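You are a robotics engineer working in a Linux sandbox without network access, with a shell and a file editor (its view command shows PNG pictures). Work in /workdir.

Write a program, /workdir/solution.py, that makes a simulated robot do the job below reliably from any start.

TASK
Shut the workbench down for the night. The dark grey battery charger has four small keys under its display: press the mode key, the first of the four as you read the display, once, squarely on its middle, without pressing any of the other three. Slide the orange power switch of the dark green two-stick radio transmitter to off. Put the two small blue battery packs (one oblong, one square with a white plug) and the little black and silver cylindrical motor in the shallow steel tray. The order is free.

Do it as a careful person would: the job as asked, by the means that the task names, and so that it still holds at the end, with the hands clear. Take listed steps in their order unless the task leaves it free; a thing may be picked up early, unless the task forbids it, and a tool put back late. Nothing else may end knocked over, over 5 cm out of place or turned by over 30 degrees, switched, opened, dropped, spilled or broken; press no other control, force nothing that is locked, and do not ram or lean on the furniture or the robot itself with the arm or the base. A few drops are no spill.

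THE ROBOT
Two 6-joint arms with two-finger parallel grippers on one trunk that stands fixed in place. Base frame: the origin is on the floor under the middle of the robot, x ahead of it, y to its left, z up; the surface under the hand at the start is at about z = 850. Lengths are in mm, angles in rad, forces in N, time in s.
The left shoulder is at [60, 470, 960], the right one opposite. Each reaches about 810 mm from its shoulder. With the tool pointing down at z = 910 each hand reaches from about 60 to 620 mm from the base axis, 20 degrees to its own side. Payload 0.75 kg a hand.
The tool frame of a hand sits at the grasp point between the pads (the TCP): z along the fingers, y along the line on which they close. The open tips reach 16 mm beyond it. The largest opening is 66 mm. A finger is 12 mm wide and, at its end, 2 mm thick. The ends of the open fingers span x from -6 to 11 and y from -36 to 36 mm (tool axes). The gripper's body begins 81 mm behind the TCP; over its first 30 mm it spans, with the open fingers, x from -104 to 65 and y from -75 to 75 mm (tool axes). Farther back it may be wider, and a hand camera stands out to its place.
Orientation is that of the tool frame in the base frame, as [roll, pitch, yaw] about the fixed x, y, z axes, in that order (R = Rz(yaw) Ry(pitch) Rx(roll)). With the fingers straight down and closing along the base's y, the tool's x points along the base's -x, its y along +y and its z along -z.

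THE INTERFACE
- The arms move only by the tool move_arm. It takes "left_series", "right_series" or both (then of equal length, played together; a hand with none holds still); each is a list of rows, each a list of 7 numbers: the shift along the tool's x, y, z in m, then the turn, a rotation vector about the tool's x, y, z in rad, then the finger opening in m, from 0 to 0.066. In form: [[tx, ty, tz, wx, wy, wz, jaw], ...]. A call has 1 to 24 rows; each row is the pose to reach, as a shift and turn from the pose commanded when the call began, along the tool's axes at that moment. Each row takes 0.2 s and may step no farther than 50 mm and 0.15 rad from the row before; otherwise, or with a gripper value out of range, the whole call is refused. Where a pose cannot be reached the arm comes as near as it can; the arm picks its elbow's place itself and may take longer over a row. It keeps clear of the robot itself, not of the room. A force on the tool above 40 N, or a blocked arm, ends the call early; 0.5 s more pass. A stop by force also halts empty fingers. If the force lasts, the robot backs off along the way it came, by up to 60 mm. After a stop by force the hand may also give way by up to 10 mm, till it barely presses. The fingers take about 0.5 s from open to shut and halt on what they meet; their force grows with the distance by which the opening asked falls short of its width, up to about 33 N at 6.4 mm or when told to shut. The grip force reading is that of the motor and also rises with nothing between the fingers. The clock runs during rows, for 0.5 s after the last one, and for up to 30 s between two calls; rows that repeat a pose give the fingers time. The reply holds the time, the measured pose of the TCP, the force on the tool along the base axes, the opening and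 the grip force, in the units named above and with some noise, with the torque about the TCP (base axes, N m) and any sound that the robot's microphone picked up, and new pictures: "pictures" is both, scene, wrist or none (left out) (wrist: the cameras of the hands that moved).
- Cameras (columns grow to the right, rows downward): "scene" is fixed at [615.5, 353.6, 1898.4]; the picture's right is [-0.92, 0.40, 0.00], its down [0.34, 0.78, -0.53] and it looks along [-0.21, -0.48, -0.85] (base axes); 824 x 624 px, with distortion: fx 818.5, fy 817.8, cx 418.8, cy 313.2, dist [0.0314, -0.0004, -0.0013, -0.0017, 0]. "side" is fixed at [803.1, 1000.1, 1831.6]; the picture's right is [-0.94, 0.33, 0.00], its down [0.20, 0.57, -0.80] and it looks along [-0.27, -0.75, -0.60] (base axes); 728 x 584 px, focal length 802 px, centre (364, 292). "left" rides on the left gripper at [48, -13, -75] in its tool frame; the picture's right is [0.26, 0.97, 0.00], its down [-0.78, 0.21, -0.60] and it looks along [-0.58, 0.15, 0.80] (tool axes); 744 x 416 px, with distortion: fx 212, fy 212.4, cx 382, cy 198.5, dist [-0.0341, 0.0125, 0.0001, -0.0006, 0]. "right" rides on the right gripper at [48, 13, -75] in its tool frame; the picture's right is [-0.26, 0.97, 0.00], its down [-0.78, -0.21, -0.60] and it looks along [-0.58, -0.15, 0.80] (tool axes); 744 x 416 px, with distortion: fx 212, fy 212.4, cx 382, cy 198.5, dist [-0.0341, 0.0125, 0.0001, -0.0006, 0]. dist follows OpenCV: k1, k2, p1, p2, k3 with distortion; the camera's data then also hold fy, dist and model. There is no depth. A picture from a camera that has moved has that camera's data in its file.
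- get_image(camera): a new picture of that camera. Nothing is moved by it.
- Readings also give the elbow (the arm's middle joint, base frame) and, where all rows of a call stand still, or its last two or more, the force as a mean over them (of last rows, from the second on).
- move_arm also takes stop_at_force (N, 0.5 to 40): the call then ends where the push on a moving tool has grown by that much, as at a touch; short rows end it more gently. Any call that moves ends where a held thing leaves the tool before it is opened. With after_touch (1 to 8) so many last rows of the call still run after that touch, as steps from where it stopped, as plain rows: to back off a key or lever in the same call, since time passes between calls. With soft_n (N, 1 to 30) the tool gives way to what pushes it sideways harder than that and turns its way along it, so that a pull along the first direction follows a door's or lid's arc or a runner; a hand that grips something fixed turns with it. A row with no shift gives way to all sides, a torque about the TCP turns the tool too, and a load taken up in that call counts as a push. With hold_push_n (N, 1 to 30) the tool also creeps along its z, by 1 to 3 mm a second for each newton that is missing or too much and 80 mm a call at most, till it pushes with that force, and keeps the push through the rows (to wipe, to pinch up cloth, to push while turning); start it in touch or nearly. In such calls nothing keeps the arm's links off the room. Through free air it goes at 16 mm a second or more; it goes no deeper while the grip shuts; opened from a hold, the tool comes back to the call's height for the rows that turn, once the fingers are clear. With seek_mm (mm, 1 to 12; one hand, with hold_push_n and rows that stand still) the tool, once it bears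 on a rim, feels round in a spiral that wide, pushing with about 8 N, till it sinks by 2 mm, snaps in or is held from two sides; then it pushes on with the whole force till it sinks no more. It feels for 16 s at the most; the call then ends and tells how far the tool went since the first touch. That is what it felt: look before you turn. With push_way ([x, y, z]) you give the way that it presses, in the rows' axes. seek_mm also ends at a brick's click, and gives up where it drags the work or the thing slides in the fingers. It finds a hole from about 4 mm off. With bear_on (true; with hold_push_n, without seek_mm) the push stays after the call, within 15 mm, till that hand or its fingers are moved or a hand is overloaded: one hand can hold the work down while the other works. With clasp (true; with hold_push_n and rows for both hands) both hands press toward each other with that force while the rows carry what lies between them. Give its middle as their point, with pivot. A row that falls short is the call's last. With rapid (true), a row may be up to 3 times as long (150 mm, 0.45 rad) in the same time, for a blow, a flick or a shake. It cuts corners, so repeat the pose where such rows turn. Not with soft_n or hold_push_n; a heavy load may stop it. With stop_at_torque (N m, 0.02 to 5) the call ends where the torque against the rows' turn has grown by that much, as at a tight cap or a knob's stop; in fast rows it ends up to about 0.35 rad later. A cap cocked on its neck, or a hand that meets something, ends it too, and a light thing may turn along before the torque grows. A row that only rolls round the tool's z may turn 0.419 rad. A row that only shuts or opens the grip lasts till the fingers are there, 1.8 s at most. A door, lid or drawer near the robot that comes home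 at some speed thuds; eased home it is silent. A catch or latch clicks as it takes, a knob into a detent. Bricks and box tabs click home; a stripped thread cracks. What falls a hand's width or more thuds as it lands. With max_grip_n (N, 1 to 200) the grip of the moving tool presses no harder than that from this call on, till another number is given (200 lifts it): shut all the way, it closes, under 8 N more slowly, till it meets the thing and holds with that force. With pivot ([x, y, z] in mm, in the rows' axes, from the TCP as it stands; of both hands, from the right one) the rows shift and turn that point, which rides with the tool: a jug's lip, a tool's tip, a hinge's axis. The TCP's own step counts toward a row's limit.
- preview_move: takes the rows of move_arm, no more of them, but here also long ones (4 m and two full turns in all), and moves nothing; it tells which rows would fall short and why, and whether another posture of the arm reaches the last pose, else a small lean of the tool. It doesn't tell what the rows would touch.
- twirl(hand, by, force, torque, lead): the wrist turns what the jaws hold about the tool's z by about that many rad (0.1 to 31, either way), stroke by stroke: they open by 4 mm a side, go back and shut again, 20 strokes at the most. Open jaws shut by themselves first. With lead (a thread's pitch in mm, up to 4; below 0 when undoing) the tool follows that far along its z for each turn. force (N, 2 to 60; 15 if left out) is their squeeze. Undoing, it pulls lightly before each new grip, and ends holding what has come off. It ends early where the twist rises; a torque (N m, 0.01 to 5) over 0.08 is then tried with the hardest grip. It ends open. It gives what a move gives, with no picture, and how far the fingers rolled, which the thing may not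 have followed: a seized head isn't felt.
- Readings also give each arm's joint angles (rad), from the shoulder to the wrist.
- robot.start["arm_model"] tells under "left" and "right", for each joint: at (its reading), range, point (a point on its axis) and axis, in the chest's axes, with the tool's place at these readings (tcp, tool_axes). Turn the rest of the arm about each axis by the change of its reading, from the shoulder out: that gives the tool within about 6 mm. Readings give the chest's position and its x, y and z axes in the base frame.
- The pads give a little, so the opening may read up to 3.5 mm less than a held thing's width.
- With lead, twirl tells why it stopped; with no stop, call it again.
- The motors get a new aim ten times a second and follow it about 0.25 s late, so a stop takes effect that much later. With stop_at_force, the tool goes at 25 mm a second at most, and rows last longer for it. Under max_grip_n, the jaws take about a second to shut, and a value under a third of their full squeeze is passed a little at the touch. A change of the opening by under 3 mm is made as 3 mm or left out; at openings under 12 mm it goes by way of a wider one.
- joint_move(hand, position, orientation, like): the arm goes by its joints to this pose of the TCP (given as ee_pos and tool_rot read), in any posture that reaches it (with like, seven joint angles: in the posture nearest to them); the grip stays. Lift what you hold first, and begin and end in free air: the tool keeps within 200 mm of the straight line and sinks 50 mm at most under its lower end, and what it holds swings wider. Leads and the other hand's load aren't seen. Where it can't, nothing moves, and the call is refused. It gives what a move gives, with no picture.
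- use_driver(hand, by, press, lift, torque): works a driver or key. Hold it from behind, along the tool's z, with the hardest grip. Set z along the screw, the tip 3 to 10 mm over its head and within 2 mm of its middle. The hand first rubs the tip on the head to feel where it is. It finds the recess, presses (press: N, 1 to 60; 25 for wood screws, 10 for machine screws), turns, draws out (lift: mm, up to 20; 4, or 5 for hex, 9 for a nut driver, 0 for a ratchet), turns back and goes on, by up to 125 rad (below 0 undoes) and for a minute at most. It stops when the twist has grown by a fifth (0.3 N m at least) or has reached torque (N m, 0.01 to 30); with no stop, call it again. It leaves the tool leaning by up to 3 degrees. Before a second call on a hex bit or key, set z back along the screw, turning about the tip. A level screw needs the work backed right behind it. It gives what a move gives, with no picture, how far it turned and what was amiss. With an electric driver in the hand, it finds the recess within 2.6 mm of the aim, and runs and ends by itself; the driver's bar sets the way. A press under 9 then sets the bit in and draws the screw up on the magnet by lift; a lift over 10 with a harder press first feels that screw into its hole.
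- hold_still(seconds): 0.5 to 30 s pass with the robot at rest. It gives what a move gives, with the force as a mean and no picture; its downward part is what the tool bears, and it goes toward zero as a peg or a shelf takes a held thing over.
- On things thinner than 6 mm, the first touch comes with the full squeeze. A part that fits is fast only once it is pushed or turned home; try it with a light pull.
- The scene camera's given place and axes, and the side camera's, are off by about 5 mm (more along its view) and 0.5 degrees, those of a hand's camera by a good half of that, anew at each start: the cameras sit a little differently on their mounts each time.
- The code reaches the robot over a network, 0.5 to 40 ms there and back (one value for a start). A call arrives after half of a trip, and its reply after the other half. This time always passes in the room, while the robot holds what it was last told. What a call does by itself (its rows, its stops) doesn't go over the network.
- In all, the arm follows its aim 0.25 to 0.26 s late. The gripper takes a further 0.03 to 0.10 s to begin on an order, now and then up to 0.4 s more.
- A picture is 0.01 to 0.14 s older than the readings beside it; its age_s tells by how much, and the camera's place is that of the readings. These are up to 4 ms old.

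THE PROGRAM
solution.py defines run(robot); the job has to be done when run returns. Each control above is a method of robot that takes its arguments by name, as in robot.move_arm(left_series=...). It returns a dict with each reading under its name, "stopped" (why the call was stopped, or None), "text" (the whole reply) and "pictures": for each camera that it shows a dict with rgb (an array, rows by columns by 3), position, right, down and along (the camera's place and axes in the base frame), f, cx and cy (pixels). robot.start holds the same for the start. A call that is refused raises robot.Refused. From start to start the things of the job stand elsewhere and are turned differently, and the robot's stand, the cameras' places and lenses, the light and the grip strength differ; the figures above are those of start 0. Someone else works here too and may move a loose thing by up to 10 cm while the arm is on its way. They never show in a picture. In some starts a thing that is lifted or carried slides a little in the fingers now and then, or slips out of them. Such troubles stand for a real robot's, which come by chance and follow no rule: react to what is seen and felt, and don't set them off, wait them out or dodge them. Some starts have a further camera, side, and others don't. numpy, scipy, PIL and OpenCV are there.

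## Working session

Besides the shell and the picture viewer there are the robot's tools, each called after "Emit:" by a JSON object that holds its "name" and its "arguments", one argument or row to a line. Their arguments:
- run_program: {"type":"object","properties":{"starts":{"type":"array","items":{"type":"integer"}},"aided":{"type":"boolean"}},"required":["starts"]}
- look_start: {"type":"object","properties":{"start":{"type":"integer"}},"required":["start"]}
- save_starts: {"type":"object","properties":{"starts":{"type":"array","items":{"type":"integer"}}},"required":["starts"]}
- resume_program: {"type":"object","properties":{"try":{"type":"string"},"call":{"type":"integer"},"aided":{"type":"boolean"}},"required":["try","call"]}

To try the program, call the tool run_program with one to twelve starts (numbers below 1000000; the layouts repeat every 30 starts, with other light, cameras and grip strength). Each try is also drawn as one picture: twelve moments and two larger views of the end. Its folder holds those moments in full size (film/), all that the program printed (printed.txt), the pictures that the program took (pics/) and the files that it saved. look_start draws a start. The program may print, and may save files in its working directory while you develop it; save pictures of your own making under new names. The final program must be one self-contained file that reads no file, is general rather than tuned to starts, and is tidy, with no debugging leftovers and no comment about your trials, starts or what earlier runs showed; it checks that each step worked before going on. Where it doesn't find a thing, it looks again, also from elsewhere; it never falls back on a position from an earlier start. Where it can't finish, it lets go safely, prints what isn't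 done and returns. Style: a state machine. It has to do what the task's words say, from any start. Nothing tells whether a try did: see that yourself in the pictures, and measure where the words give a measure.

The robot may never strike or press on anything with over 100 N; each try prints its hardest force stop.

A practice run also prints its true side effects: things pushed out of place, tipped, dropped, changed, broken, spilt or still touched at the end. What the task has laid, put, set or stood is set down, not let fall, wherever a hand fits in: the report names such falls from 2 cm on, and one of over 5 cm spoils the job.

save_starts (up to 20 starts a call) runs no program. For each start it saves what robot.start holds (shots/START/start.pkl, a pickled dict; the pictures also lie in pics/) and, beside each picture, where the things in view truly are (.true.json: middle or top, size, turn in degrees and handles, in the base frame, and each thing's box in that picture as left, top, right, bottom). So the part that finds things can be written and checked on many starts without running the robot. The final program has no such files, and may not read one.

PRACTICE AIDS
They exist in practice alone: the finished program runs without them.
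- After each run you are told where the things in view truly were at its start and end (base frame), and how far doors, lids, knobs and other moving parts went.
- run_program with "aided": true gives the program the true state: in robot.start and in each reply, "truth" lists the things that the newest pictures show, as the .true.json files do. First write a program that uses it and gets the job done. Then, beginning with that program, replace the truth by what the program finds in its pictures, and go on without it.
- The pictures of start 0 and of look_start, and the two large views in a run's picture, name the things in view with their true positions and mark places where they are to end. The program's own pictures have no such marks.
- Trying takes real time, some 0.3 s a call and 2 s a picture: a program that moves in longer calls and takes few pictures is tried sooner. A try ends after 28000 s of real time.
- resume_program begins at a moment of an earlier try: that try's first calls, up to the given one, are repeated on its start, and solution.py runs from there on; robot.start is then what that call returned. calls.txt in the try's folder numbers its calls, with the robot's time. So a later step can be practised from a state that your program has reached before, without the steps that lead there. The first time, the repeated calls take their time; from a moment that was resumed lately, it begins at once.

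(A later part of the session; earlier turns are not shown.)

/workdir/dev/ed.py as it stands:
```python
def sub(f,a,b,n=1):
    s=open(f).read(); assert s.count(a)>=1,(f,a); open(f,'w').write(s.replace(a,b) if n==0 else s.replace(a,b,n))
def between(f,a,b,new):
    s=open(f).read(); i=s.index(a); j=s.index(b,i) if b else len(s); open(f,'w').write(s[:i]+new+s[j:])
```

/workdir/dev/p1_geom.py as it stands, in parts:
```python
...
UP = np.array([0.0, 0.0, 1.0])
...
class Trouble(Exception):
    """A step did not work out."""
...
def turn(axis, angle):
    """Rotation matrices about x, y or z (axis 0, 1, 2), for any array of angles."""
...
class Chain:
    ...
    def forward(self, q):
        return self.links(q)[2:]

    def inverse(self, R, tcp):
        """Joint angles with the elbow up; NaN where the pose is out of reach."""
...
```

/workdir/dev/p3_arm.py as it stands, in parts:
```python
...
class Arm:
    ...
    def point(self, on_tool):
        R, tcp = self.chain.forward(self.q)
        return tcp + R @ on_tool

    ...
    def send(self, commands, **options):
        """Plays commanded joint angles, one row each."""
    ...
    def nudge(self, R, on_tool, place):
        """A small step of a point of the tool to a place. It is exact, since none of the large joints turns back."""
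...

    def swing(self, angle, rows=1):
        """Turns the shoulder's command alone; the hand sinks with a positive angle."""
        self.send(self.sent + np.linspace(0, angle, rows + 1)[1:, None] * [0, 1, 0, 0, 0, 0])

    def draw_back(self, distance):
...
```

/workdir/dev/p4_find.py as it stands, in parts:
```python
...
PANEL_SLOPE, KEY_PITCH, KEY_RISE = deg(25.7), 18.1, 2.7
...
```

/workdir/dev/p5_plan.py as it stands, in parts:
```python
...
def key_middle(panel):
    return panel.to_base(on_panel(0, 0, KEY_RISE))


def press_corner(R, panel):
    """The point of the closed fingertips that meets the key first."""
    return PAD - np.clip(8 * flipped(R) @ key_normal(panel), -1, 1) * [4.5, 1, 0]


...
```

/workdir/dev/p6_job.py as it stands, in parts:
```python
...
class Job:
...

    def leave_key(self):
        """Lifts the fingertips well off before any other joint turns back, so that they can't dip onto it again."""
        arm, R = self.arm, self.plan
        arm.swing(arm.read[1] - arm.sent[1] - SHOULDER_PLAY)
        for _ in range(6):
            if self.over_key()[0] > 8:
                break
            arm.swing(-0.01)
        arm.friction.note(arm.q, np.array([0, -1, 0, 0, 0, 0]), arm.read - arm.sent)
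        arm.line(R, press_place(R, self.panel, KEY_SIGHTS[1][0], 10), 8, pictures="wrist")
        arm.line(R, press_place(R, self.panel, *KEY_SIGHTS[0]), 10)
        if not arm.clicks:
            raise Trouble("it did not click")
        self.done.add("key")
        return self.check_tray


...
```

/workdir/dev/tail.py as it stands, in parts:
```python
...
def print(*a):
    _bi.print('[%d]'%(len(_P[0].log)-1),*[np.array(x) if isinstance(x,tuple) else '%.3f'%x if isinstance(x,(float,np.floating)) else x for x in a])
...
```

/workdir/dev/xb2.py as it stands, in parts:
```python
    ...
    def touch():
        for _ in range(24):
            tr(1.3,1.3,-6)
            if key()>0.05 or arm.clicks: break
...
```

```bash
cd /workdir/dev; cat p5_plan.py; cat xb2.py; cat tail.py; cat mk var.sh mkx.py
```

```text
# ---------------------------------------------------------------------------------------------- planning

HOVER, CARRY = 50.0, TRAY_RIM + 10
# Stages on the way to the key: how far back along the fingers, and how far up.
KEY_SIGHTS, KEY_CREEP = ((55, 6), (26, 7)), ((12, 8), (3, 9))


def strain(q):
    """A cost for nearly stretched elbows, where friction shows as a large force."""
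    return 60 * short_of(0.55, q[..., 2])


def reachable(*postures):
    return np.flatnonzero(~np.isnan(sum(postures)).any(-1))


def plan_look(arm, point, distance, way):
    """The cheapest safe posture from which the hand camera sees a point along a certain way, and its cost."""
    heading, lean, roll, farther = combinations(deg(np.arange(-90, 91, 18)), deg(np.arange(0, 61, 12)),
                                                deg(np.arange(-180, 180, 20)), [1, 1.25, 1.6])
    R = tool_frame(heading, lean, roll)
    sight = R @ unit(PAD + [12, 0, 0] - arm.seat)
    q = arm.posture(R, point - R @ arm.seat - (distance * farther)[:, None] * sight)
    k = reachable(q)
    if not k.size:
        return None, np.inf
    gap = arm.clearance(q[k], hand_points(OPEN)[::2])
    ray = point - sight[k, None] * np.arange(60, 200, 10)[:, None]
    hidden = np.minimum(short_of(8, arm.room.distance(ray)), 12).sum(1)
    cost = (angle_between(sight[k], way) + 40 * (farther[k] - 1) + 0.25 * hidden + 0.5 * strain(q[k])
            + 4 * np.abs(q[k] - arm.q).max(1) + 2 * short_of(35, gap) + np.where(gap < 18, np.inf, 0))
    return q[k[cost.argmin()]], cost.min()


@dataclass
class Grasp:
    """A pose in which the fingers stand on either side of an item; load and middle are the item in tool axes."""
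    arm: Arm
    name: str
    R: np.ndarray
    tcp: np.ndarray
    widths: tuple
    opening: float
    load: np.ndarray
    middle: np.ndarray
    cost: float


def plan_grasps(arm, name, fit):
    """The ways in which an arm can take an item, the best first."""
    shape, grasps = ITEMS[name], []
    surface = fit.to_base(np.vstack([box_surface(*box, pitch=7) for box in shape.boxes]))
    flip, lean, tilt = combinations([0, np.pi], deg(np.arange(-36, 37, 6)), deg([-10, 0, 10]))
    for (direction, least, most, dislike), spare in ((grip, spare) for grip in shape.grips for spare in (16, 8)):
        R = turn(2, fit.yaw + direction + flip - np.pi / 2) @ turn(0, tilt) @ turn(1, np.pi - lean)
        tips, tcp = tip_points(most + spare), fit.position - R @ PAD
        lowest = (tips @ flipped(R))[..., 2].min(1) + tcp[:, 2]
        tcp = tcp + R[..., 2] * ((fit.position[2] - shape.height + 1.5 - lowest) / R[:, 2, 2])[:, None]
        stages = [arm.posture(R, tcp + by) for by in (0, -HOVER * R[..., 2], CARRY * UP)]
        k = reachable(*stages)
        if not k.size:
            continue
        body = np.min([arm.clearance(q[k], hand_points(most + spare, -25), name) for q in stages], axis=0)
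        fingers = arm.room.distance(tips @ flipped(R[k]) + tcp[k, None], name).min(1)
        cost = (dislike + (16 - spare) + 0.3 * np.degrees(np.abs(lean[k])) + 1.2 * np.degrees(np.abs(tilt[k]))
                + 2 * short_of(20, body) + 6 * short_of(4, fingers) + strain(stages[2][k])
                + 3 * np.abs(stages[1][k] - arm.q).max(1))
        grasps += [Grasp(arm, name, R[i], tcp[i], (least, most), most + spare, (surface - tcp[i]) @ R[i],
                         (fit.position - tcp[i]) @ R[i], c) for i, c in zip(k[body > 0], cost[body > 0])]
    return sorted(grasps, key=lambda grasp: grasp.cost)


@dataclass
class Delivery:
    """The path that carries an item to above a free place in the tray, and the pose in which it is let go."""
    path: np.ndarray
    R: np.ndarray
    tcp: np.ndarray
    cost: float


def plan_delivery(grasp, R0, tcp0, tray, last):
    """From a pose at carrying height to the best place in the tray, with the item kept level; None if there is none.

    The middle of the tray is kept free for the last item.
    """
    arm, room = grasp.arm, grasp.arm.room
    spin, u, v = combinations(deg(np.arange(-180, 181, 15)), np.arange(-45, 46, 5.0), np.arange(-24, 25, 6.0))
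    R = turn(2, spin) @ R0
    place = tray.to_base(np.c_[u, v, 0 * u])
    tcp = place - R @ grasp.middle
    tcp[:, 2] = grasp.tcp[2] + TRAY_FLOOR
    down, above = arm.posture(R, tcp), arm.posture(R, tcp + CARRY * UP)
    k = reachable(down, above)
    if not k.size:
        return None
    load, tips = (points @ flipped(R[k]) + tcp[k, None] for points in (grasp.load, tip_points(grasp.widths[1] + 6)[::2]))
    margin = np.minimum(room.distance(load[:, ::2], grasp.name).min(1), room.distance(tips, grasp.name).min(1) + 2)
    aside = np.linalg.norm((load - tray.position)[..., :2], axis=-1).min(1)
    cost = (6 * short_of(6, margin) + 0.3 * short_of(12, margin) + 0.8 * short_of(0 if last else 28, aside)
            + 1.5 * np.abs(spin[k]) + strain(above[k]))
    for i, c in sorted(zip(k[margin > 1], cost[margin > 1]), key=lambda pair: pair[1])[:60:2]:
        body = arm.clearance(down[i], hand_points(grasp.opening, -25), grasp.name)
        path = plan_carry(grasp, R0, tcp0, spin[i], tcp[i] + (CARRY - TRAY_FLOOR) * UP) if body > 8 else None
        if path is not None:
            return Delivery(path, R[i], tcp[i], c)
    return None


def plan_carry(grasp, R0, tcp0, spin, tcp1):
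    """A level path for a held item: straight if that is clear, else round or, at last, over what is in the way."""
    arm = grasp.arm
    share = np.linspace(0, 1, 30)[:, None]
    R = turn(2, share[:, 0] * spin) @ R0
    start, end = tcp0 + R0 @ grasp.middle, tcp1 + R[-1] @ grasp.middle
    aside = np.cross(UP, unit(end - start + [1e-6, 0, 0]))
    for swerve, rise in ((0, 0), (35, 0), (-35, 0), (70, 0), (-70, 0), (110, 0), (-110, 0), (0, 18)):
        bow = np.sin(np.pi * share) ** 0.7 * (swerve * aside + rise * UP)
        path = arm.posture(R, start + share * (end - start) + bow - R @ grasp.middle)
        if np.isnan(path).any() or np.abs(np.diff(path, axis=0)).max() > 0.6:
            continue
        gaps = np.minimum(arm.clearance(path, hand_points(grasp.widths[1], -25), grasp.name) - 7,
                          arm.clearance(path, np.vstack([grasp.load, tip_points(grasp.widths[1])]), grasp.name))
        if gaps.min() > min(7, gaps[0] - 1):
            return path
    return None


def plan_fetch(arms, name, fit, tray, last):
    """The grasp that makes taking an item and setting it in the tray easiest; None if there is none."""
    best, lowest = None, np.inf
    for arm in arms:
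        failed = set()
        for grasp in plan_grasps(arm, name, fit)[:80]:
            slant = tuple(np.round(grasp.R[2], 2))
            if grasp.cost >= lowest or slant in failed:
                continue
            delivery = plan_delivery(grasp, grasp.R, grasp.tcp + CARRY * UP, tray, last)
            if delivery is None:
                failed.add(slant)
            elif grasp.cost + delivery.cost < lowest:
                best, lowest = grasp, grasp.cost + delivery.cost
                if delivery.cost < 18:
                    break
    return best


def plan_slide(arm, radio, knob):
    """Tool axes, and the places of the TCP before and after the closed fingertips have pushed the switch off."""
    lean, tilt, flip = combinations(deg(np.arange(-12, 25, 4)), deg(np.arange(-24, 25, 4)), [0, np.pi])
    R = turn(2, radio.yaw) @ turn(0, tilt) @ tool_frame(0, lean, flip)
    edge = np.where(flip[:, None] == 0, [9.0, 0, TIP], [-2.0, 0, TIP])
    start, end = (radio.to_base([x + KNOB_SIZE[0] / 2, knob[1], 0]) + 4 * UP - np.einsum("nij,nj->ni", R, edge)
                  for x in (knob[0] + 6, SWITCH_OFF))
    stages = [arm.posture(R, tcp) for tcp in (start, end, start + HOVER * UP)]
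    k = reachable(*stages)
    if not k.size:
        return None, np.inf
    body = np.min([arm.clearance(q[k], hand_points(0, -20)) for q in stages], axis=0)
    cost = np.degrees(np.abs(lean[k]) + 0.6 * np.abs(tilt[k])) + 4 * flip[k] + 3 * short_of(18, body) + strain(stages[2][k])
    i = k[cost.argmin()]
    return (R[i], start[i], end[i]), cost.min()


def key_normal(panel):
    return panel.to_base(on_panel(0, 0, 1)) - panel.position


def key_middle(panel):
    return panel.to_base(on_panel(0, 0, KEY_RISE))


def press_corner(R, panel):
    """The point of the closed fingertips that meets the key first."""
    return PAD - np.clip(8 * flipped(R) @ key_normal(panel), -1, 1) * [4.5, 1, 0]


def press_place(R, panel, back=0.0, up=0.0):
    """The place of the TCP at a stage on the way to the middle of the mode key."""
    corner = np.einsum("...ij,...j->...i", R, press_corner(R, panel) + [0, 0, back])
    return key_middle(panel) + up * UP - corner


def plan_press(arm, panel):
    """Tool axes that meet the key as squarely as reach and surroundings allow; None if there are none."""
    normal, best, lowest = key_normal(panel), None, np.inf
    next_key = panel.to_base(on_panel(KEY_PITCH - 5.8, np.linspace(-5, 5, 5), KEY_RISE))
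    for heading in panel.yaw + deg(np.arange(-60, 61, 3)):
        R = tool_frame(heading, *combinations(deg(np.arange(20, 69, 2)), deg(np.arange(-180, 180, 10))))
        R = R[np.abs(R[..., 0] @ normal) > 0.15]
        stages = [arm.posture(R, press_place(R, panel, *stage)) for stage in ((0, 0), (0, 11), *KEY_SIGHTS)]
        k = reachable(*stages)
        if not k.size:
            continue
        R, gaps = R[k], np.min([arm.gaps(q[k], hand_points(0, -40)) for q in stages], axis=0)
        tips = tip_points(0) @ flipped(R) + press_place(R, panel)[:, None]
        beside = np.linalg.norm(tips[:, :, None] - next_key, axis=-1).min((1, 2))
        cost = (0.5 * angle_between(R[..., 2], -normal) + 0.4 * angle_between(R @ (PAD - arm.seat), -normal)
                + crowding(gaps) + 4 * short_of(12, gaps.min(1)) + 2 * short_of(8, beside) + 0.5 * strain(stages[0][k])
                + np.where(gaps.min(1) > 4, 0, np.inf))
        if cost.min() < lowest:
            best, lowest = R[cost.argmin()], cost.min()
    return best
def run(robot):
    arm,panel,R=setup(robot); job=Job.__new__(Job); job.arm,job.plan,job.panel=arm,R,panel
    corner=press_corner(R,panel); rng=np.random.default_rng(1); res={}; off={}
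    S,E=np.eye(6)[1],np.eye(6)[2]
    def key(): return max(t['now'] for t in arm.reply['truth'] if 'mode key' in t['name'])
    def sw(mm,per,elbow=0,**o):
        L=np.linalg.norm(job.over_key()[2]); n=max(1,round(abs(mm)/per))
        arm.send(arm.sent+np.linspace(0,1,n+1)[1:,None]*(S*mm/L+E*elbow/1000),**o)
    def cur(h,per=2.6,over=9,elbow=0,**o):
        sw(h+over,per,elbow,**o); n=1
        for st in (8,8,8):
            if not arm.clicks: sw(st,per); n+=1
        return n
    def pre(h):
        for _ in range(20):
            sw(1.5,1.5)
            if key()>0.05 or arm.clicks: break
        if arm.clicks: return 0
        return cur(0,16,16)
    def steps(st,lift=0):
        n=0
        while not arm.clicks and n<30: sw(st,st); n+=1
        LIFT[0]=lift; return 1
    def keys(): return np.mean([t['centre'] for t in arm.reply['truth'] if t['name'].endswith(' key')],axis=0)
    k0,p0,LIFT=keys(),panel.position.copy(),[0]
    def way(ang):
        r=unit((key_middle(panel)-arm.chain.shoulder)*[1,1,0]); return -UP*np.cos(deg(ang))+r*np.sin(deg(ang))
    def tr(mm,per,ang,tap=0):
        R0,tcp=arm.chain.forward(arm.sent); n=max(1,round(abs(mm)/per))
        pts=tcp+np.linspace(0,mm,n+1)[1:,None]*way(ang)
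        if tap:
            low=arm.chain.inverse(R0,pts[-1]); pts=np.vstack([pts,*(arm.chain.links(low-S*d/590)[1]+arm.chain.hand*R0[:,2] for d in (44,max(45,mm+30)))])
        arm.send(arm.chain.inverse(R0,pts))
    def push(h,per,over,ang):
        tr(h+over,per,ang); n=1
        for st in (8,8,8):
            if not arm.clicks: tr(st,per,ang); n+=1
        return n
    def tap(h,per,over,ang):
        tr(h+over,per,ang,1); return 1
    def wrist(mm):
        w=np.zeros(6); J=arm.chain.levers(arm.q,arm.point(corner))[3:5]; w[3:5]=np.linalg.lstsq(J.T,key_normal(panel),rcond=None)[0]; return w*mm/np.linalg.norm(w[3:5]@J)
    def lift():
        up=S*min(0,arm.read[1]-arm.sent[1]-SHOULDER_PLAY); LIFT[0]=rng.choice(LIFTS); w=wrist(LIFT[0])
        arm.send([arm.sent+0.5*up+w,arm.sent+up+w] if LIFT[0] else [arm.sent+up])
    def touch():
        for _ in range(24):
            tr(1.3,1.3,-6)
            if key()>0.05 or arm.clicks: break
    def mix(s,e,w,rows=1):
        touch()
        if arm.clicks: return 0
        n=0
        while not arm.clicks and n<3:
            arm.send(arm.sent+np.linspace(0,1,rows+1)[1:,None]*(S*s/720+E*e/1000-wrist(w))); n+=1
        return n
    def ptr(mm,per,ang):
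        touch()
        return 0 if arm.clicks else push(0,per,mm,ang)
    def small(st,ang,wait=0):
        for _ in range(30):
            tr(st,st,ang)
            if wait and not arm.clicks and job.over_key()[0]<2.5: arm.take(robot.hold_still(seconds=wait))
            if arm.clicks: return 1
    LIFTS=[0]
#V
    def raw():
        lift()
        for _ in range(6):
            if job.over_key()[0]>8: break
            arm.swing(-0.01)
        arm.friction.note(arm.q,np.array([0,-1,0,0,0,0]),arm.read-arm.sent)
        arm.line(R,press_place(R,panel,40,8),12); arm.line(R,press_place(R,panel,26,7),8)
    def leave():
        for _ in range(3):
            try: return raw()
            except Stopped: res.setdefault('leave stops',[]).append(name)
    def aim():
        for stage in KEY_CREEP: arm.nudge(R,corner,press_place(R,panel,*stage)+R@corner)
        for _ in range(7):
            height,miss,sweep=job.over_key()
            if arm.clicks or height<4 or miss<0.6: break
            arm.nudge(R,corner,key_middle(panel)-max(height-1,6)*unit(sweep))
    first=True
    for rep in range(REPS):
        if (keys()-k0)[0]>16: break
        for name,f in V.items():
            panel.position=p0+(keys()-k0)*[1,1,0]
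            if not first: aim()
            first=False
            h,miss,_=job.over_key(); kk=keys()
            if miss<1.5 and not arm.clicks:
                try: n=f(h+rng.uniform(-2,2)*(rep>0))
                except Stopped: n=-1
                off.setdefault(name,[]).append((arm.point(corner)-key_middle(panel))@turn(2,panel.yaw)@turn(1,-PANEL_SLOPE))
                c=arm.clicks; arm.clicks=0; leave()
                off[name][-1][1]=(keys()-kk)[0]
                res.setdefault(name,[]).append('%d%s%s'%(c,'/%d'%LIFT[0] if arm.clicks else '','' if n==1 else '(%d)'%n))
            else:
                c=arm.clicks; leave(); res.setdefault(name,[]).append('x%d'%c)
            arm.clicks=0
    from collections import Counter
    for k,v in res.items(): print(k,dict(Counter(v)),*([np.round(f(off[k],axis=0),1) for f in (np.mean,np.std)] if k in off else []))


import pickle as _pk, time as _tm, traceback as _tb, builtins as _bi
np.set_printoptions(legacy='1.25',precision=1,suppress=True,linewidth=170)
SKIP=[]; MAXREC=4; STATE={'ev':[]}; _P=[]
def print(*a):
    _bi.print('[%d]'%(len(_P[0].log)-1),*[np.array(x) if isinstance(x,tuple) else '%.3f'%x if isinstance(x,(float,np.floating)) else x for x in a])
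Fit.__repr__=lambda f:'%s %.0f %.2f'%(f.position,np.degrees(f.yaw),f.score)
class _Log:
    def __init__(s,robot): s._r=robot; s.start=robot.start; s.Refused=robot.Refused; s.log=[('start',{},robot.start)]
    def __getattr__(s,n):
        def f(**kw):
            r=getattr(s._r,n)(**kw); s.log.append((n,kw,r))
            if 'job' in STATE: STATE.setdefault('errs',{})[len(s.log)-1]=[a.error for a in STATE['job'].arms]
            if r.get('stopped'): print('STOP',r['stopped'][:200])
            for l in r['text'].split('\n'):
                if 'sound' in l or 'micro' in l or 'heard' in l: print(l[:200])
            return r
        return f
def _trace(name):
    f=getattr(Job,name)
    def g(s,*a,**k):
        STATE['ev'].append((len(_P[0].log)-1,name,s.task,dict(fits={n:(x.position,x.yaw,x.score) for n,x in s.fits.items()},panel=s.panel and (s.panel.position,s.panel.yaw,s.panel.score),plan=s.plan,err=[x.error for x in s.arms],grasp=s.grasp and (s.grasp.arm.side,s.grasp.R,s.grasp.tcp,s.grasp.cost),deliv=s.delivery and (s.delivery.R,s.delivery.tcp,s.delivery.cost))))
        if name=='recover':
            STATE['n']=STATE.get('n',0)+1
            if STATE['n']>MAXREC: raise KeyError('dev abort')
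        return f(s,*a,**k)
    setattr(Job,name,g)
for _n in 'survey choose recover let_go finish find_item hover take_hold carry set_down check_tray find_switch slide_switch find_key aim_at_key press_key leave_key'.split():
    if hasattr(Job,_n): _trace(_n)
def run(robot):
    p=_Log(robot); _P[:]=[p]; t=_tm.process_time(); j=STATE['job']=Job(p); j.done|=set(SKIP)
    try: j.run()
    except Exception: print(_tb.format_exc()[-1200:])
    finally:
        del STATE['job']; STATE['err']=[a.error for a in j.arms]; STATE['free']=np.packbits(j.room.free)
        print('cpu %.0f'%(_tm.process_time()-t)); _pk.dump((p.log,STATE),open('log.pkl','wb'))
#!/bin/sh
cd /workdir/dev; cat p[1-6]_*.py tail.py > ../solution.py; python -c "import ast;ast.parse(open('/workdir/solution.py').read())"
#!/bin/sh
# var.sh REPS 'V=...' runs...
r=$1; v=$2; shift; shift
python - "$r" "$v" <<'P'
import sys
s=open('xb2.py').read().replace('#V','    REPS=%s\n'%sys.argv[1]+''.join('    '+l+'\n' for l in sys.argv[2].split('\n')))
open('xb5.py','w').write(s)
P
python mkx.py xb5.py "$@"
import sys,pickle,base64
from o7 import *
body=open(sys.argv[1]).read(); D={}
for run in sys.argv[2:]:
    log,ST=pickle.load(open(f'/workdir/runs/{run}/log.pkl','rb'))
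    call,_,_,e=[e for e in ST['ev'] if e[1]=='press_key'][-1]
    A,out=commands(run); o=[x for x in out if x[0]==call][0]
    s=log[0][2]; st={k:v for k,v in s.items() if k not in('pictures','truth')}; st['pictures']={'right':{k:v for k,v in s['pictures']['right'].items() if k!='rgb'}}
    D[log[call][2]['t']]=(st,o[1][-1],e); print(run,call)
src=''.join(open(f).read() for f in sorted(glob.glob('p[1-6]_*.py')))+f'''
import pickle,base64
DATA=pickle.loads(base64.b64decode({base64.b64encode(pickle.dumps(D))!r}))
def setup(robot):
    START,SENT,EV=DATA[min(DATA,key=lambda t:abs(t-robot.start['t']))]
    class Rb: start=START
    arm=Arm(Rb,'right',Room()); arm.robot=robot; arm.take(robot.start); arm.sent=SENT; arm.jaw=0; arm.error=EV['err'][0]
    return arm,Fit(*EV['panel']),EV['plan']
'''+body
open('../solution.py','w').write(src)
```

```bash
cd /workdir/dev; cat p4_find.py
```

```text
# ---------------------------------------------------------------------------------------------- finding things

def disc(middle, radius):
    angle = np.linspace(0, 2 * np.pi, 24, endpoint=False)
    return np.array(middle, float) + radius * np.c_[np.cos(angle), np.sin(angle), 0 * angle]


def roller(start, end, radius):
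    """A cylinder that lies along x."""
    return np.vstack([disc((0, 0, x), radius) for x in (start, end)])[:, ::-1]


@dataclass
class Fit:
    """Where a stencil fits best, and how well (1 at best)."""
    position: np.ndarray
    yaw: float
    score: float

    def to_base(self, points):
        return self.position + np.asarray(points, float) @ turn(2, self.yaw).T

    def to_own(self, points):
        return (points - self.position) @ turn(2, self.yaw)


def stencil(patches, yaw, eye, cell, half):
    """Convex patches, each painted 1, 0 or -1, as an eye sees them on the level plane through their origin."""
    picture = np.zeros((2 * half + 1,) * 2, np.float32)
    for corners, value in patches:
        points = corners @ turn(2, yaw).T
        flat = (eye + (points - eye) * (eye[2] / (eye[2] - points[:, 2:])))[:, :2] / cell + half
        cv2.fillConvexPoly(picture, cv2.convexHull(np.rint(flat * 16).astype(np.int32)), float(value), shift=4)
    return picture / np.where(picture > 0, max((picture > 0).sum(), 1), max((picture < 0).sum(), 1)).astype(np.float32)


def match(views, layers, middle, reach, cell, yaws, allowed=None):
    """Slides and turns a stencil over the level plane round middle; all its layers have to agree with their cues.

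    Over a wide reach the stencil is drawn as from straight above, over a short one as each view sees it.
    The score is that of the part in sight.
    """
    half = int(1.35 * max(np.linalg.norm(c, axis=1).max() for _, patches in layers for c, _ in patches) / cell)
    cues = sorted({cue for cue, _ in layers})
    steps = [np.arange(-n, n + 1) * cell for n in (np.ones(2) * reach / cell).astype(int) + half]
    plane = middle + np.stack([*np.meshgrid(*steps), np.zeros((len(steps[1]), len(steps[0])))], -1)
    inner = np.s_[half:-half, half:-half]
    evidence, weights = [], 0
    for view in views:
        at = view.project(plane)
        weight = sample(view.clear, at) * view.sharpness(plane)
        weights, flat = weights + weight, np.array([sample(view.cues()[cue], at) for cue in cues]) * weight
        if np.max(reach) <= 40:
            evidence.append((view.position - middle, flat))
        else:
            evidence = [(1e6 * UP, flat + sum(earlier for _, earlier in evidence))]
    evidence = [(eye, dict(zip(cues, np.float32(flat / (weights + 0.005))))) for eye, flat in evidence]
    usable = True if allowed is None else allowed(plane[inner])
    best = Fit(middle, 0.0, 0.0)
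    for yaw in yaws:
        score = usable * np.prod([np.maximum(sum(
            cv2.matchTemplate(flat[cue], stencil(patches, yaw, eye, cell, half), cv2.TM_CCORR)
            for eye, flat in evidence), 0) for cue, patches in layers], axis=0) ** (1 / len(layers))
        at = np.unravel_index(score.argmax(), score.shape)
        if score[at] > best.score:
            best, (row, column) = Fit(plane[inner][at], yaw, float(score[at])), at
    if best.score:
        used = sum(np.abs(stencil(patches, best.yaw, evidence[0][0], cell, half)) for _, patches in layers)
        seen = (weights / (weights + 0.005))[row:row + 2 * half + 1, column:column + 2 * half + 1]
        best.score /= max(np.average(seen, weights=used), 0.4)
    return best


@dataclass
class Shape:
    """A thing's looks and the boxes that it fills, round a point at the given height over the bench."""
    height: float
    layers: list
    least: float
    boxes: tuple = ()
    grips: tuple = ()
    from_afar: list = None
    cell: float = 0.5
    step: float = deg(15)
    width: float = 16

    def search(self, views, middle, reach, allowed=None):
        """The likeliest place in a wide area."""
        return match(views, self.from_afar or self.layers, np.r_[middle[:2], BENCH_Z + self.height], reach, 1.5,
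                     np.arange(0, 2 * np.pi, self.step), allowed)

    def pick(self, views, middle, reach):
        """The best of the four likeliest places in a wide area."""
        rough = []
        for _ in range(4):
            rough.append(self.search(views, middle, reach, lambda at: away_from(at, [f.position for f in rough], 50)))
        return max((self.settle(views, fit, True) for fit in rough), key=lambda fit: fit.score)

    def settle(self, views, fit, any_way=False, allowed=None):
        """The exact place near a rough one, from the views that show it largest."""
        views = sorted(views, key=lambda view: -view.sharpness(fit.position) * view.sees(fit.position)[0])[:8]
        yaws = np.arange(0, 2 * np.pi, self.step) if any_way else fit.yaw + self.step * np.arange(-2, 3)
        fit = match(views, self.layers, fit.position, max(14, 26 * self.cell), 2 * self.cell, yaws, allowed)
        return match(views, self.layers, fit.position, 4, self.cell, fit.yaw + self.step * np.linspace(-0.8, 0.8, 13),
                     allowed)


def outline(middle, size, band=4):
    return [(block(middle, np.add(size, (2 * band, 2 * band, 0))), -1), (block(middle, size), 1)]


def on_panel(u, v, rise=0.0):
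    """Points of the charger's sloping panel: u along the keys and v up the slope from the mode key's middle."""
    u, v, rise = np.broadcast_arrays(u, v, rise)
    return np.stack([v, -u, rise], -1) @ turn(1, -PANEL_SLOPE).T


def panel_patch(left, right, low, high):
    return on_panel([left, right, right, left], [low, low, high, high])


def key_square(number, half):
    return panel_patch(KEY_PITCH * number - half, KEY_PITCH * number + half, -half, half)


def key_frames(*numbers):
    """The lines printed round the charger's keys: red for the mode key, green for the last one."""
    return [(key_square(n, half), value) for half, value in ((10.4, -1), (8.4, 1), (7.1, -1), (5, 0)) for n in numbers]


PANEL_SLOPE, KEY_PITCH, KEY_RISE = deg(25.7), 18.1, 2.7
CHARGER = Shape(
    32.5, [("red print", key_frames(0)), ("green print", key_frames(3)), ("print", key_frames(0, 1, 2, 3))], 0.06,
    from_afar=[("red print", [(panel_patch(-18, 45, -10, 18), -1), (key_square(0, 8.5), 1)]),
               ("green print", [(panel_patch(9, 72, -10, 18), -1), (key_square(3, 8.5), 1)]),
               ("print", [(panel_patch(-22, 76, -12, 18), -1), (panel_patch(-9, 63, -13, 18), 1)]),
               ("print", [(panel_patch(-22, 76, 22, 46), -1), (panel_patch(-6, 61, 29, 42), 1)]),
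               ("grey", [(panel_patch(-30, 80, -12, 24), 1)]),
               ("ground", [(block((-42, -27, -30), (16, 100, 0)), 1), (block((42, -27, 0), (112, 116, 0)), -1)])],
    cell=0.25, step=deg(6))

CHARGER_SURFACE = np.vstack([box_surface((42, -27, -20), (126, 126, 24), 4), box_surface((80, -27, 8), (50, 126, 32), 4),
                             on_panel(*combinations(np.arange(-36, 90, 4), np.arange(-20, 62, 4)))])


def car_parts(grow):
    """The model car's wheels, chassis and front bumper, each made larger all round."""
    wheel = roller(-11 - grow, 11 + grow, 29 + grow)[:, [1, 0, 2]]
    parts = [*(wheel + hub for hub in CAR_HUBS), *(block(at, np.add(size, 2 * grow)) for at, size in CAR_BOXES[:2])]
    return [part @ CAR_ROLL.T for part in parts]


# The car stands askew on a post. Its boxes are the chassis, the bumpers, the battery, and its strap and plugs.
CAR_ROLL, CAR_HUBS = turn(0, deg(15)), np.stack(combinations([-74, 74], [-53, 53], [0]), 1)
CAR_BOXES = [((4, 4, 14), (235, 50, 30)), ((-118, 3, 10), (14, 84, 20)), ((126, 4, 14), (10, 84, 20)),
             ((23, 8, 36), (36, 50, 24)), ((25, 70, 35), (30, 64, 6)), ((1, 55, 21), (8, 22, 8)),
             ((25, 37, -13), (12, 12, 30))]
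CAR_OUTLINE = "ground", [(part, value) for grow, value in ((12, 1), (0, -1)) for part in car_parts(grow)]
CAR = Shape(102, [CAR_OUTLINE, ("blue", outline((-80, -6, 22), (20, 26, 12), 10))], 0.25, from_afar=[CAR_OUTLINE],
            cell=1.0, step=deg(6))
WHEEL = np.array([(x, y, z) for x, y, z in zip(*combinations(range(-28, 29, 4), range(-9, 10, 3), range(-28, 29, 4)))
                  if np.hypot(x, z) < 28.5])
CAR_SURFACE = np.vstack([np.vstack([*(WHEEL + hub for hub in CAR_HUBS), *(box_surface(*box, 4) for box in CAR_BOXES)])
                         @ CAR_ROLL.T, box_surface((2, 11, -49), (16, 16, 100), 4),
                         box_surface((2, 11, -94), (70, 70, 10), 4)])

# The transmitter's origin lies midway between its sticks; the switch slides along x, and is off far from them.
SWITCH_ON, SWITCH_OFF, KNOB_SIZE = -28.5, -38.5, np.array([9.0, 12.0, 7.0])
KNOB = Shape(42, [("orange", outline((0, 0, 0), KNOB_SIZE, 3))], 0.5, cell=0.25)
TRANSMITTER_FACE = [
    *(("pale", [(disc((0, y, 0), radius), value) for radius, value in ((33, -1), (28, 1), (22, -1), (12, 0))])
      for y in (-46.5, 46.5)),
    ("orange", outline((-33, 0, 3), (20, 12, 0), 14))]
TRANSMITTER = Shape(
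    38.5, TRANSMITTER_FACE, 0.3,
    boxes=(((-18, 0, -19), (150, 172, 38)), ((70, 0, -15), (32, 96, 20)),
           ((0, -46.5, 18), (12, 12, 36)), ((0, 46.5, 18), (12, 12, 36))),
    from_afar=[*TRANSMITTER_FACE,
               ("ground", [(block((-18, 0, 0), (190, 210, 0)), 1), (block((-18, 0, 0), (146, 168, 0)), -1)])],
    step=deg(6))

TRAY_INSIDE, TRAY_FLOOR, TRAY_RIM = np.array([121.0, 76.0]), 2.0, 20.0
TRAY = Shape(
    10, [("steel", [(block((0, 0, 0), (140, 96, 20)), -1),
                    (np.vstack([block((0, 0, 10), (128, 84, 0)), block((0, 0, -10), (123, 78, 0))]), 1),
                    (block((0, 0, 0), (100, 56, 0)), 0)])], 0.6,
    boxes=(*(((x, 0, 0), (4, 84, 20)) for x in (-62.5, 62.5)), *(((0, y, 0), (129, 4, 20)) for y in (-40, 40))),
    cell=0.75, step=deg(6))


def motor_ring(x):
    return "red", [(block((x - 2, 0, 6.5), (13, 9, 0)), -1), (block((x, 0, 6.5), (5, 9, 0)), 0),
                   (block((x, 0, 6.5), (2, 9, 0)), 1)]


# A grip is the direction in which the fingers close, the least and the greatest width there, and a cost.
ITEMS = {
    "square pack": Shape(
        5.5, [("blue", outline((0, 0, 0), (29.5, 20.5, 11)))], 0.45,
        boxes=(((0, 0, 0), (30, 21, 11)), ((0, 0, 2), (18, 41, 6))),
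        grips=((0, 29.5, 30, 0), (np.pi / 2, 20, 41, 30)), width=21),
    "oblong pack": Shape(
        5, [("blue", [*outline((1.2, 0, 0), (35.5, 23, 10)), (block((4, 0, 5), (25, 19, 0)), 0),
                      (block((-17.5, 0, 0), (3, 18, 8)), 0)])], 0.45,
        boxes=(((0, 0, 0), (38, 23, 10)),),
        grips=((np.pi / 2, 23, 23, 0), (0, 38, 38, 8)), width=22),
    "motor": Shape(
        7.5, [("metal", [(roller(-15, 15, 11.5), -1), (roller(-10.5, 10.5, 7.5), 1), (block((5.5, 0, 4), (4.5, 15, 6)), 0)]),
              ("metal", [(block((17, 0, 0), (7, 14, 0)), -1), (roller(13, 21, 2.5), 0), (roller(13, 20, 1), 1)]),
              motor_ring(5.5)], 0.4,
        boxes=(((0, 0, 0), (21, 15, 15)), ((15, 0, 0), (10, 3, 3))),
        grips=((np.pi / 2, 14, 16, 0), (0, 20, 41, 40)),
        from_afar=[("metal", [(roller(-14.5, 14.5, 11.5), -1), (roller(-10.5, 10.5, 7.5), 1)]),
                   ("ground", [(roller(-22, 22, 17), 1), (roller(-13.5, 13.5, 10), 0)])]),
}
# On the tray's steel, the motor stands out by its red ring alone.
IN_TRAY = {**ITEMS, "motor": Shape(
    9.5, [motor_ring(0), ("steel", [(block((0, 0, 3), (16, 24, 0)), 1), (block((0, 0, 5), (6, 16, 0)), 0)])], 0.42,
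    boxes=(((0, 0, 0), (32, 16, 15)),))}


def spot(shapes, views, middle, reach, allowed, doubt=1.0, known=()):
    """Finds those of the named shapes that lie in an area, each at a place of its own, besides the known ones."""
    found = dict(known)
    sought = {name: shape for name, shape in shapes.items() if name not in found}

    def find(shape):
        def vacant(places):
            return allowed(places) & away_from(places, [fit.position for fit in found.values()], shape.width)
        return shape.settle(views, shape.search(views, middle, reach, vacant), True, vacant)

    while sought:
        fits = {name: find(shape) for name, shape in sought.items()}
        name = max(fits, key=lambda n: fits[n].score)
        if fits[name].score >= doubt * sought.pop(name).least:
            found[name] = fits[name]
    return found
```

```bash
cd /workdir/dev; cat ed.py; cat r1.py r3.py; cat ev.py | head -80; cat p2_cam.py | head -120
```

```text
def sub(f,a,b,n=1):
    s=open(f).read(); assert s.count(a)>=1,(f,a); open(f,'w').write(s.replace(a,b) if n==0 else s.replace(a,b,n))
def between(f,a,b,new):
    s=open(f).read(); i=s.index(a); j=s.index(b,i) if b else len(s); open(f,'w').write(s[:i]+new+s[j:])
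import pickle,glob,numpy as np,sys
from rp import *
for f in sorted(glob.glob('/workdir/runs/0[012]*/log.pkl')):
    run=f.split('/')[-2]
    if run<sys.argv[1]: continue
    try: log,ST=pickle.load(open(f,'rb'))
    except Exception: continue
    ev=[e for e in ST.get('ev',[]) if e[1]=='press_key']
    for e in ev:
        i=e[0]
        if i+1>=len(log): continue
        r=log[i][2]; cl=[str(log[k][2].get('heard')).count('click') for k in range(i+1,min(i+6,len(log)))]
        P=Fit(*e[3]['panel']); R=e[3]['plan']; n=key_normal(P)
        print(run,i,np.round(r['right_joint angles'],2)[[0,1,3,4,5,6]].tolist(),'F',r['right_contact_force'],'n in tool',np.round(R.T@n,2).tolist(),'rows',len(log[i+1][1]['right_series']),cl)
    del log
import rp
from r2 import *
for run in sys.argv[1:]:
    arm,room,P,R0,car=state(run); n=key_normal(P)
    for b in (0,0.7,0.85,1.0):
        rp.strain=lambda q:300*short_of(b,q[...,2])+60*short_of(0.55,q[...,2])
        R=plan_press(arm,P); q=arm.posture(R,press_place(R,P))
        g=min(arm.clearance(arm.posture(R,press_place(R,P,*s)),hand_points(0,-40)) for s in ((0,0),(0,11),*KEY_SIGHTS))
        print(run,b,np.round(q,2).tolist(),'gap %.0f angle %.0f cam %.0f'%(g,angle_between(R[:,2],-n),angle_between(R@(PAD-arm.seat),-n)),np.round(Rotation.from_matrix(R).as_rotvec(),4).tolist())
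import sys,pickle,numpy as np,cv2
from lib import show,grid
np.set_printoptions(precision=1,suppress=True,linewidth=190)
run=sys.argv[1]; log,ST=pickle.load(open(f'/workdir/runs/{run}/log.pkl','rb'))
if len(sys.argv)==2:
    print(' '.join('%d:%s'%(e[0],e[1]) for e in ST['ev']))
    print('pics',[i for i,(n,k,r) in enumerate(log) if r.get('pictures')])
else:
    ims=[]
    for i in map(int,sys.argv[2:]):
        for s,p in log[i][2]['pictures'].items():
            im=np.array(p['rgb']).copy(); cv2.putText(im,str(i),(5,25),0,0.9,(255,255,0),2); ims.append(cv2.resize(im,None,fx=.7,fy=.7,interpolation=cv2.INTER_AREA))
    show(grid(ims,3))


# ---------------------------------------------------------------------------------------------- the hand

# Height along the tool's z, least and greatest x, and thickness of a finger.
FINGER_SECTIONS = np.array([(16, -2.5, 8.5, 1.5), (0, -8, 12, 8), (-25, -18, 18, 17), (-40, -27, 29, 27),
                            (-55, -27, 29, 27), (-74, -19, 19, 27)], float)
# Middle and size of the boxes that hold the gripper's body.
BODY_BOXES = [((0, 0, -90), (38, 150, 18)), ((0, 0, -97), (66, 110, 4)), ((-3, 0, -117), (52, 48, 40)),
              ((-78, 0, -120), (52, 44, 42)), ((-42, 0, -127), (30, 22, 20)), ((0, 0, -176), (40, 52, 80)),
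              ((54, 0, -82), (20, 46, 20))]
BODY = np.vstack([box_surface(*box, pitch=20) for box in BODY_BOXES])
PAD = np.array([3, 0, TIP])


def finger_points(opening, side, z=np.linspace(-74, TIP, 13)):
    """Points on one finger's outline in tool axes."""
    back, front, thick = (np.interp(-z, -FINGER_SECTIONS[:, 0], FINGER_SECTIONS[:, k]) for k in (1, 2, 3))
    return np.vstack([np.c_[back + a * (front - back), side * (opening / 2 + b * thick), z]
                      for a in (0, 0.5, 1) for b in (0, 1)])


def hand_points(opening, lowest=TIP):
    """Points on the whole hand, down to a given height along the fingers."""
    return np.vstack([BODY, *(finger_points(opening, side, np.linspace(-74, lowest, 7)) for side in (1, -1))])


def tip_points(opening):
    return np.vstack([finger_points(opening, side, np.linspace(-20, TIP, 7)) for side in (1, -1)])


# ---------------------------------------------------------------------------------------------- pictures

def grown(mask, radius):
    kernel = cv2.getStructuringElement(cv2.MORPH_ELLIPSE, (2 * abs(radius) + 1,) * 2)
    return (cv2.dilate if radius > 0 else cv2.erode)(mask.astype(np.uint8), kernel) > 0


def blur(image, sigma):
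    return cv2.GaussianBlur(np.asarray(image, np.float32), (0, 0), sigma)


def sample(image, pixels):
    """Image values at a two-dimensional array of pixel places; zero outside the image."""
    return cv2.remap(np.asarray(image, np.float32), pixels.astype(np.float32), None, cv2.INTER_LINEAR)


class View:
    """A hand camera's picture with its colour classes, placed by the arm's present calibration."""

    def __init__(self, arm, picture):
        self.arm, self.angles = arm, arm.read
        self.rgb = np.asarray(picture["rgb"])
        self.focal = np.array([picture["f"], picture.get("fy", picture["f"])])
        self.middle = np.array([picture["cx"], picture["cy"]])
        self.distortion = np.array(picture.get("dist", np.zeros(5)), float)
        self.place()
        self.clear = ~grown(self.own_hand(arm.opening), 3)
        red, green, warm, cool = self.colours()
        self.bench = (warm > 0.27) & (warm < 1.15) & (np.abs(cool + 0.02) < 0.16) & (red > 3.4)
        self.mat = (warm < -0.25) & (cool > 0) & (cool < -0.55 * warm) & (green > 4.1)

    def colours(self):
        """The logarithms of red and green, and by how much those of red and of blue exceed that of green."""
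        red, green, blue = np.log(blur(self.rgb, 0.7) + 4).transpose(2, 0, 1)
        return red, green, red - green, blue - green

    @lru_cache(maxsize=16)
    def cues(self):
        """Pictures that are about 0.5 where a certain kind of surface shows, and less elsewhere."""
        red, green, warm, cool = self.colours()
        bright = np.maximum(red, green)
        around = np.log(cv2.medianBlur(self.rgb, 15) + np.float32(4))
        on_grey = grown((np.ptp(around, axis=2) < 0.22) & (around[..., 1] < 4.95), -1)
        tint = (warm - around[..., 0] + around[..., 1]) * on_grey
        colour = blur(self.rgb[..., 0], 0.7) - blur(self.rgb[..., 1], 0.7)
        usual = np.subtract(*cv2.medianBlur(self.rgb, 61).astype(np.float32).transpose(2, 0, 1)[:2])
        faded = np.clip(1.3 - 1.5 * np.abs(colour) / np.maximum(np.abs(usual), 35), 0, 1)
        cues = {"ground": (self.bench | self.mat) - 0.5,
                "blue": ((cool > 0.3) & (cool > -0.9 * warm)) - 0.5,
                "steel": ((np.abs(cool) < 0.3) & (np.abs(warm) < 0.27)) - 0.5,
                "metal": faded * (np.abs(cool) < 0.3) * np.where(bright < 5.1, 1, 0.5) - 0.5,
                "red": np.clip(2 * warm, 0, 1) - 0.5,
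                "orange": ((warm > 0.45) & (cool < -0.2) & (red > 4.6)) - 0.5,
                "pale": np.clip(np.minimum(red, green) - 4.55, -0.5, 0.5),
                "grey": on_grey - 0.5,
                "print": np.clip(bright - around[..., :2].max(2), -0.1, 0.6) * on_grey,
                "red print": np.clip(4 * tint, -0.3, 0.6),
                "green print": np.clip(-4 * tint, -0.3, 0.6)}
        return {name: cue.astype(np.float16) for name, cue in cues.items()}

    def place(self):
        self.axes, self.position = self.arm.camera_pose(self.angles, self.arm.error)

    def own_hand(self, opening):
        R, tcp = self.arm.chain.forward(self.angles + self.arm.error[:6])
        mask = np.zeros(self.rgb.shape[:2], np.uint8)
        for side in (1, -1):
            local = (finger_points(opening, side) @ R.T + tcp - self.position) @ self.axes
            outline = self.to_pixels(local[local[:, 2] > 5]).clip(-3000, 3000)
            cv2.fillConvexPoly(mask, cv2.convexHull(outline.astype(np.int32)), 1)
        return mask

    def to_pixels(self, local):
        x, y = local[..., 0] / local[..., 2], local[..., 1] / local[..., 2]
        k1, k2, p1, p2, k3 = self.distortion
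        r2 = x * x + y * y
        gain = 1 + r2 * (k1 + r2 * (k2 + r2 * k3))
        return np.stack([x * gain + 2 * p1 * x * y + p2 * (r2 + 2 * x * x),
                         y * gain + 2 * p2 * x * y + p1 * (r2 + 2 * y * y)], -1) * self.focal + self.middle

    def project(self, points):
        """Pixel places of points; those far outside the field of view fall off the picture."""
        local = (points - self.position) @ self.axes
        outside = np.hypot(local[..., 0], local[..., 1]) > 2.4 * local[..., 2]
        local[outside] = UP
        pixels = self.to_pixels(local)
        pixels[outside] = -50
        return pixels
```

```bash
cd /workdir/dev; python - <<'E'
from ed import *
between('p6_job.py','        for _ in range(7):\n            height, miss, sweep','    def leave_key','''        for _ in range(7):
            height, miss = self.over_key()
            if arm.clicks or height < 4 or miss < 0.6:
                break
            arm.nudge(R, corner, key_middle(self.panel) + max(height - 1, 6) * UP)
        print("aim", self.over_key())
        return self.press_key if self.over_key()[1] < 1.5 else self.leave_key

    def over_key(self):
        """How far the fingertips are above the middle of the key, and how far aside of it."""
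        offset = self.arm.point(press_corner(self.plan, self.panel)) - key_middle(self.panel)
        return offset[2], np.linalg.norm(offset[:2])

    def press_key(self):
        """One even stroke well beyond the key; it goes deeper only as long as no click is heard."""
        for stroke in (self.over_key()[0] + 14, 8, 8):
            if not self.arm.clicks:
                self.arm.sink(stroke, 5.5)
                print("press", self.arm.clicks, (self.arm.point(press_corner(self.plan, self.panel)) - key_middle(self.panel)) @ turn(2, self.panel.yaw) @ turn(1, -PANEL_SLOPE))
        return self.leave_key

''')
sub('p3_arm.py','''    def swing(self, angle, rows=1):
        """Turns the shoulder's command alone; the hand sinks with a positive angle."""
        self.send(self.sent + np.linspace(0, angle, rows + 1)[1:, None] * [0, 1, 0, 0, 0, 0])
''','''    def sink(self, depth, pace):
        """Lowers the command straight down. The arm's softness makes a light push of what lies beyond a touch."""
        R, tcp = self.chain.forward(self.sent)
        commands = self.chain.inverse(R, tcp - np.linspace(0, depth, max(round(depth / pace), 1) + 1)[1:, None] * UP)
        if np.isnan(commands).any():
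            raise Trouble("the stroke is out of reach")
        self.send(commands)

    def swing(self, angle):
        """Turns the shoulder's command alone; the hand sinks with a positive angle."""
        self.send([self.sent + [0, angle, 0, 0, 0, 0]])
''')
E
./mk; ls /workdir/runs | tail -5; du -sh /workdir/runs; df -h /workdir | tail -1
```

```text
035_start16
036_start16
037_start16
038_start17
039_start14
2.9G	/workdir/runs
/dev/vda        252G  5.0G   77G   7% /
```

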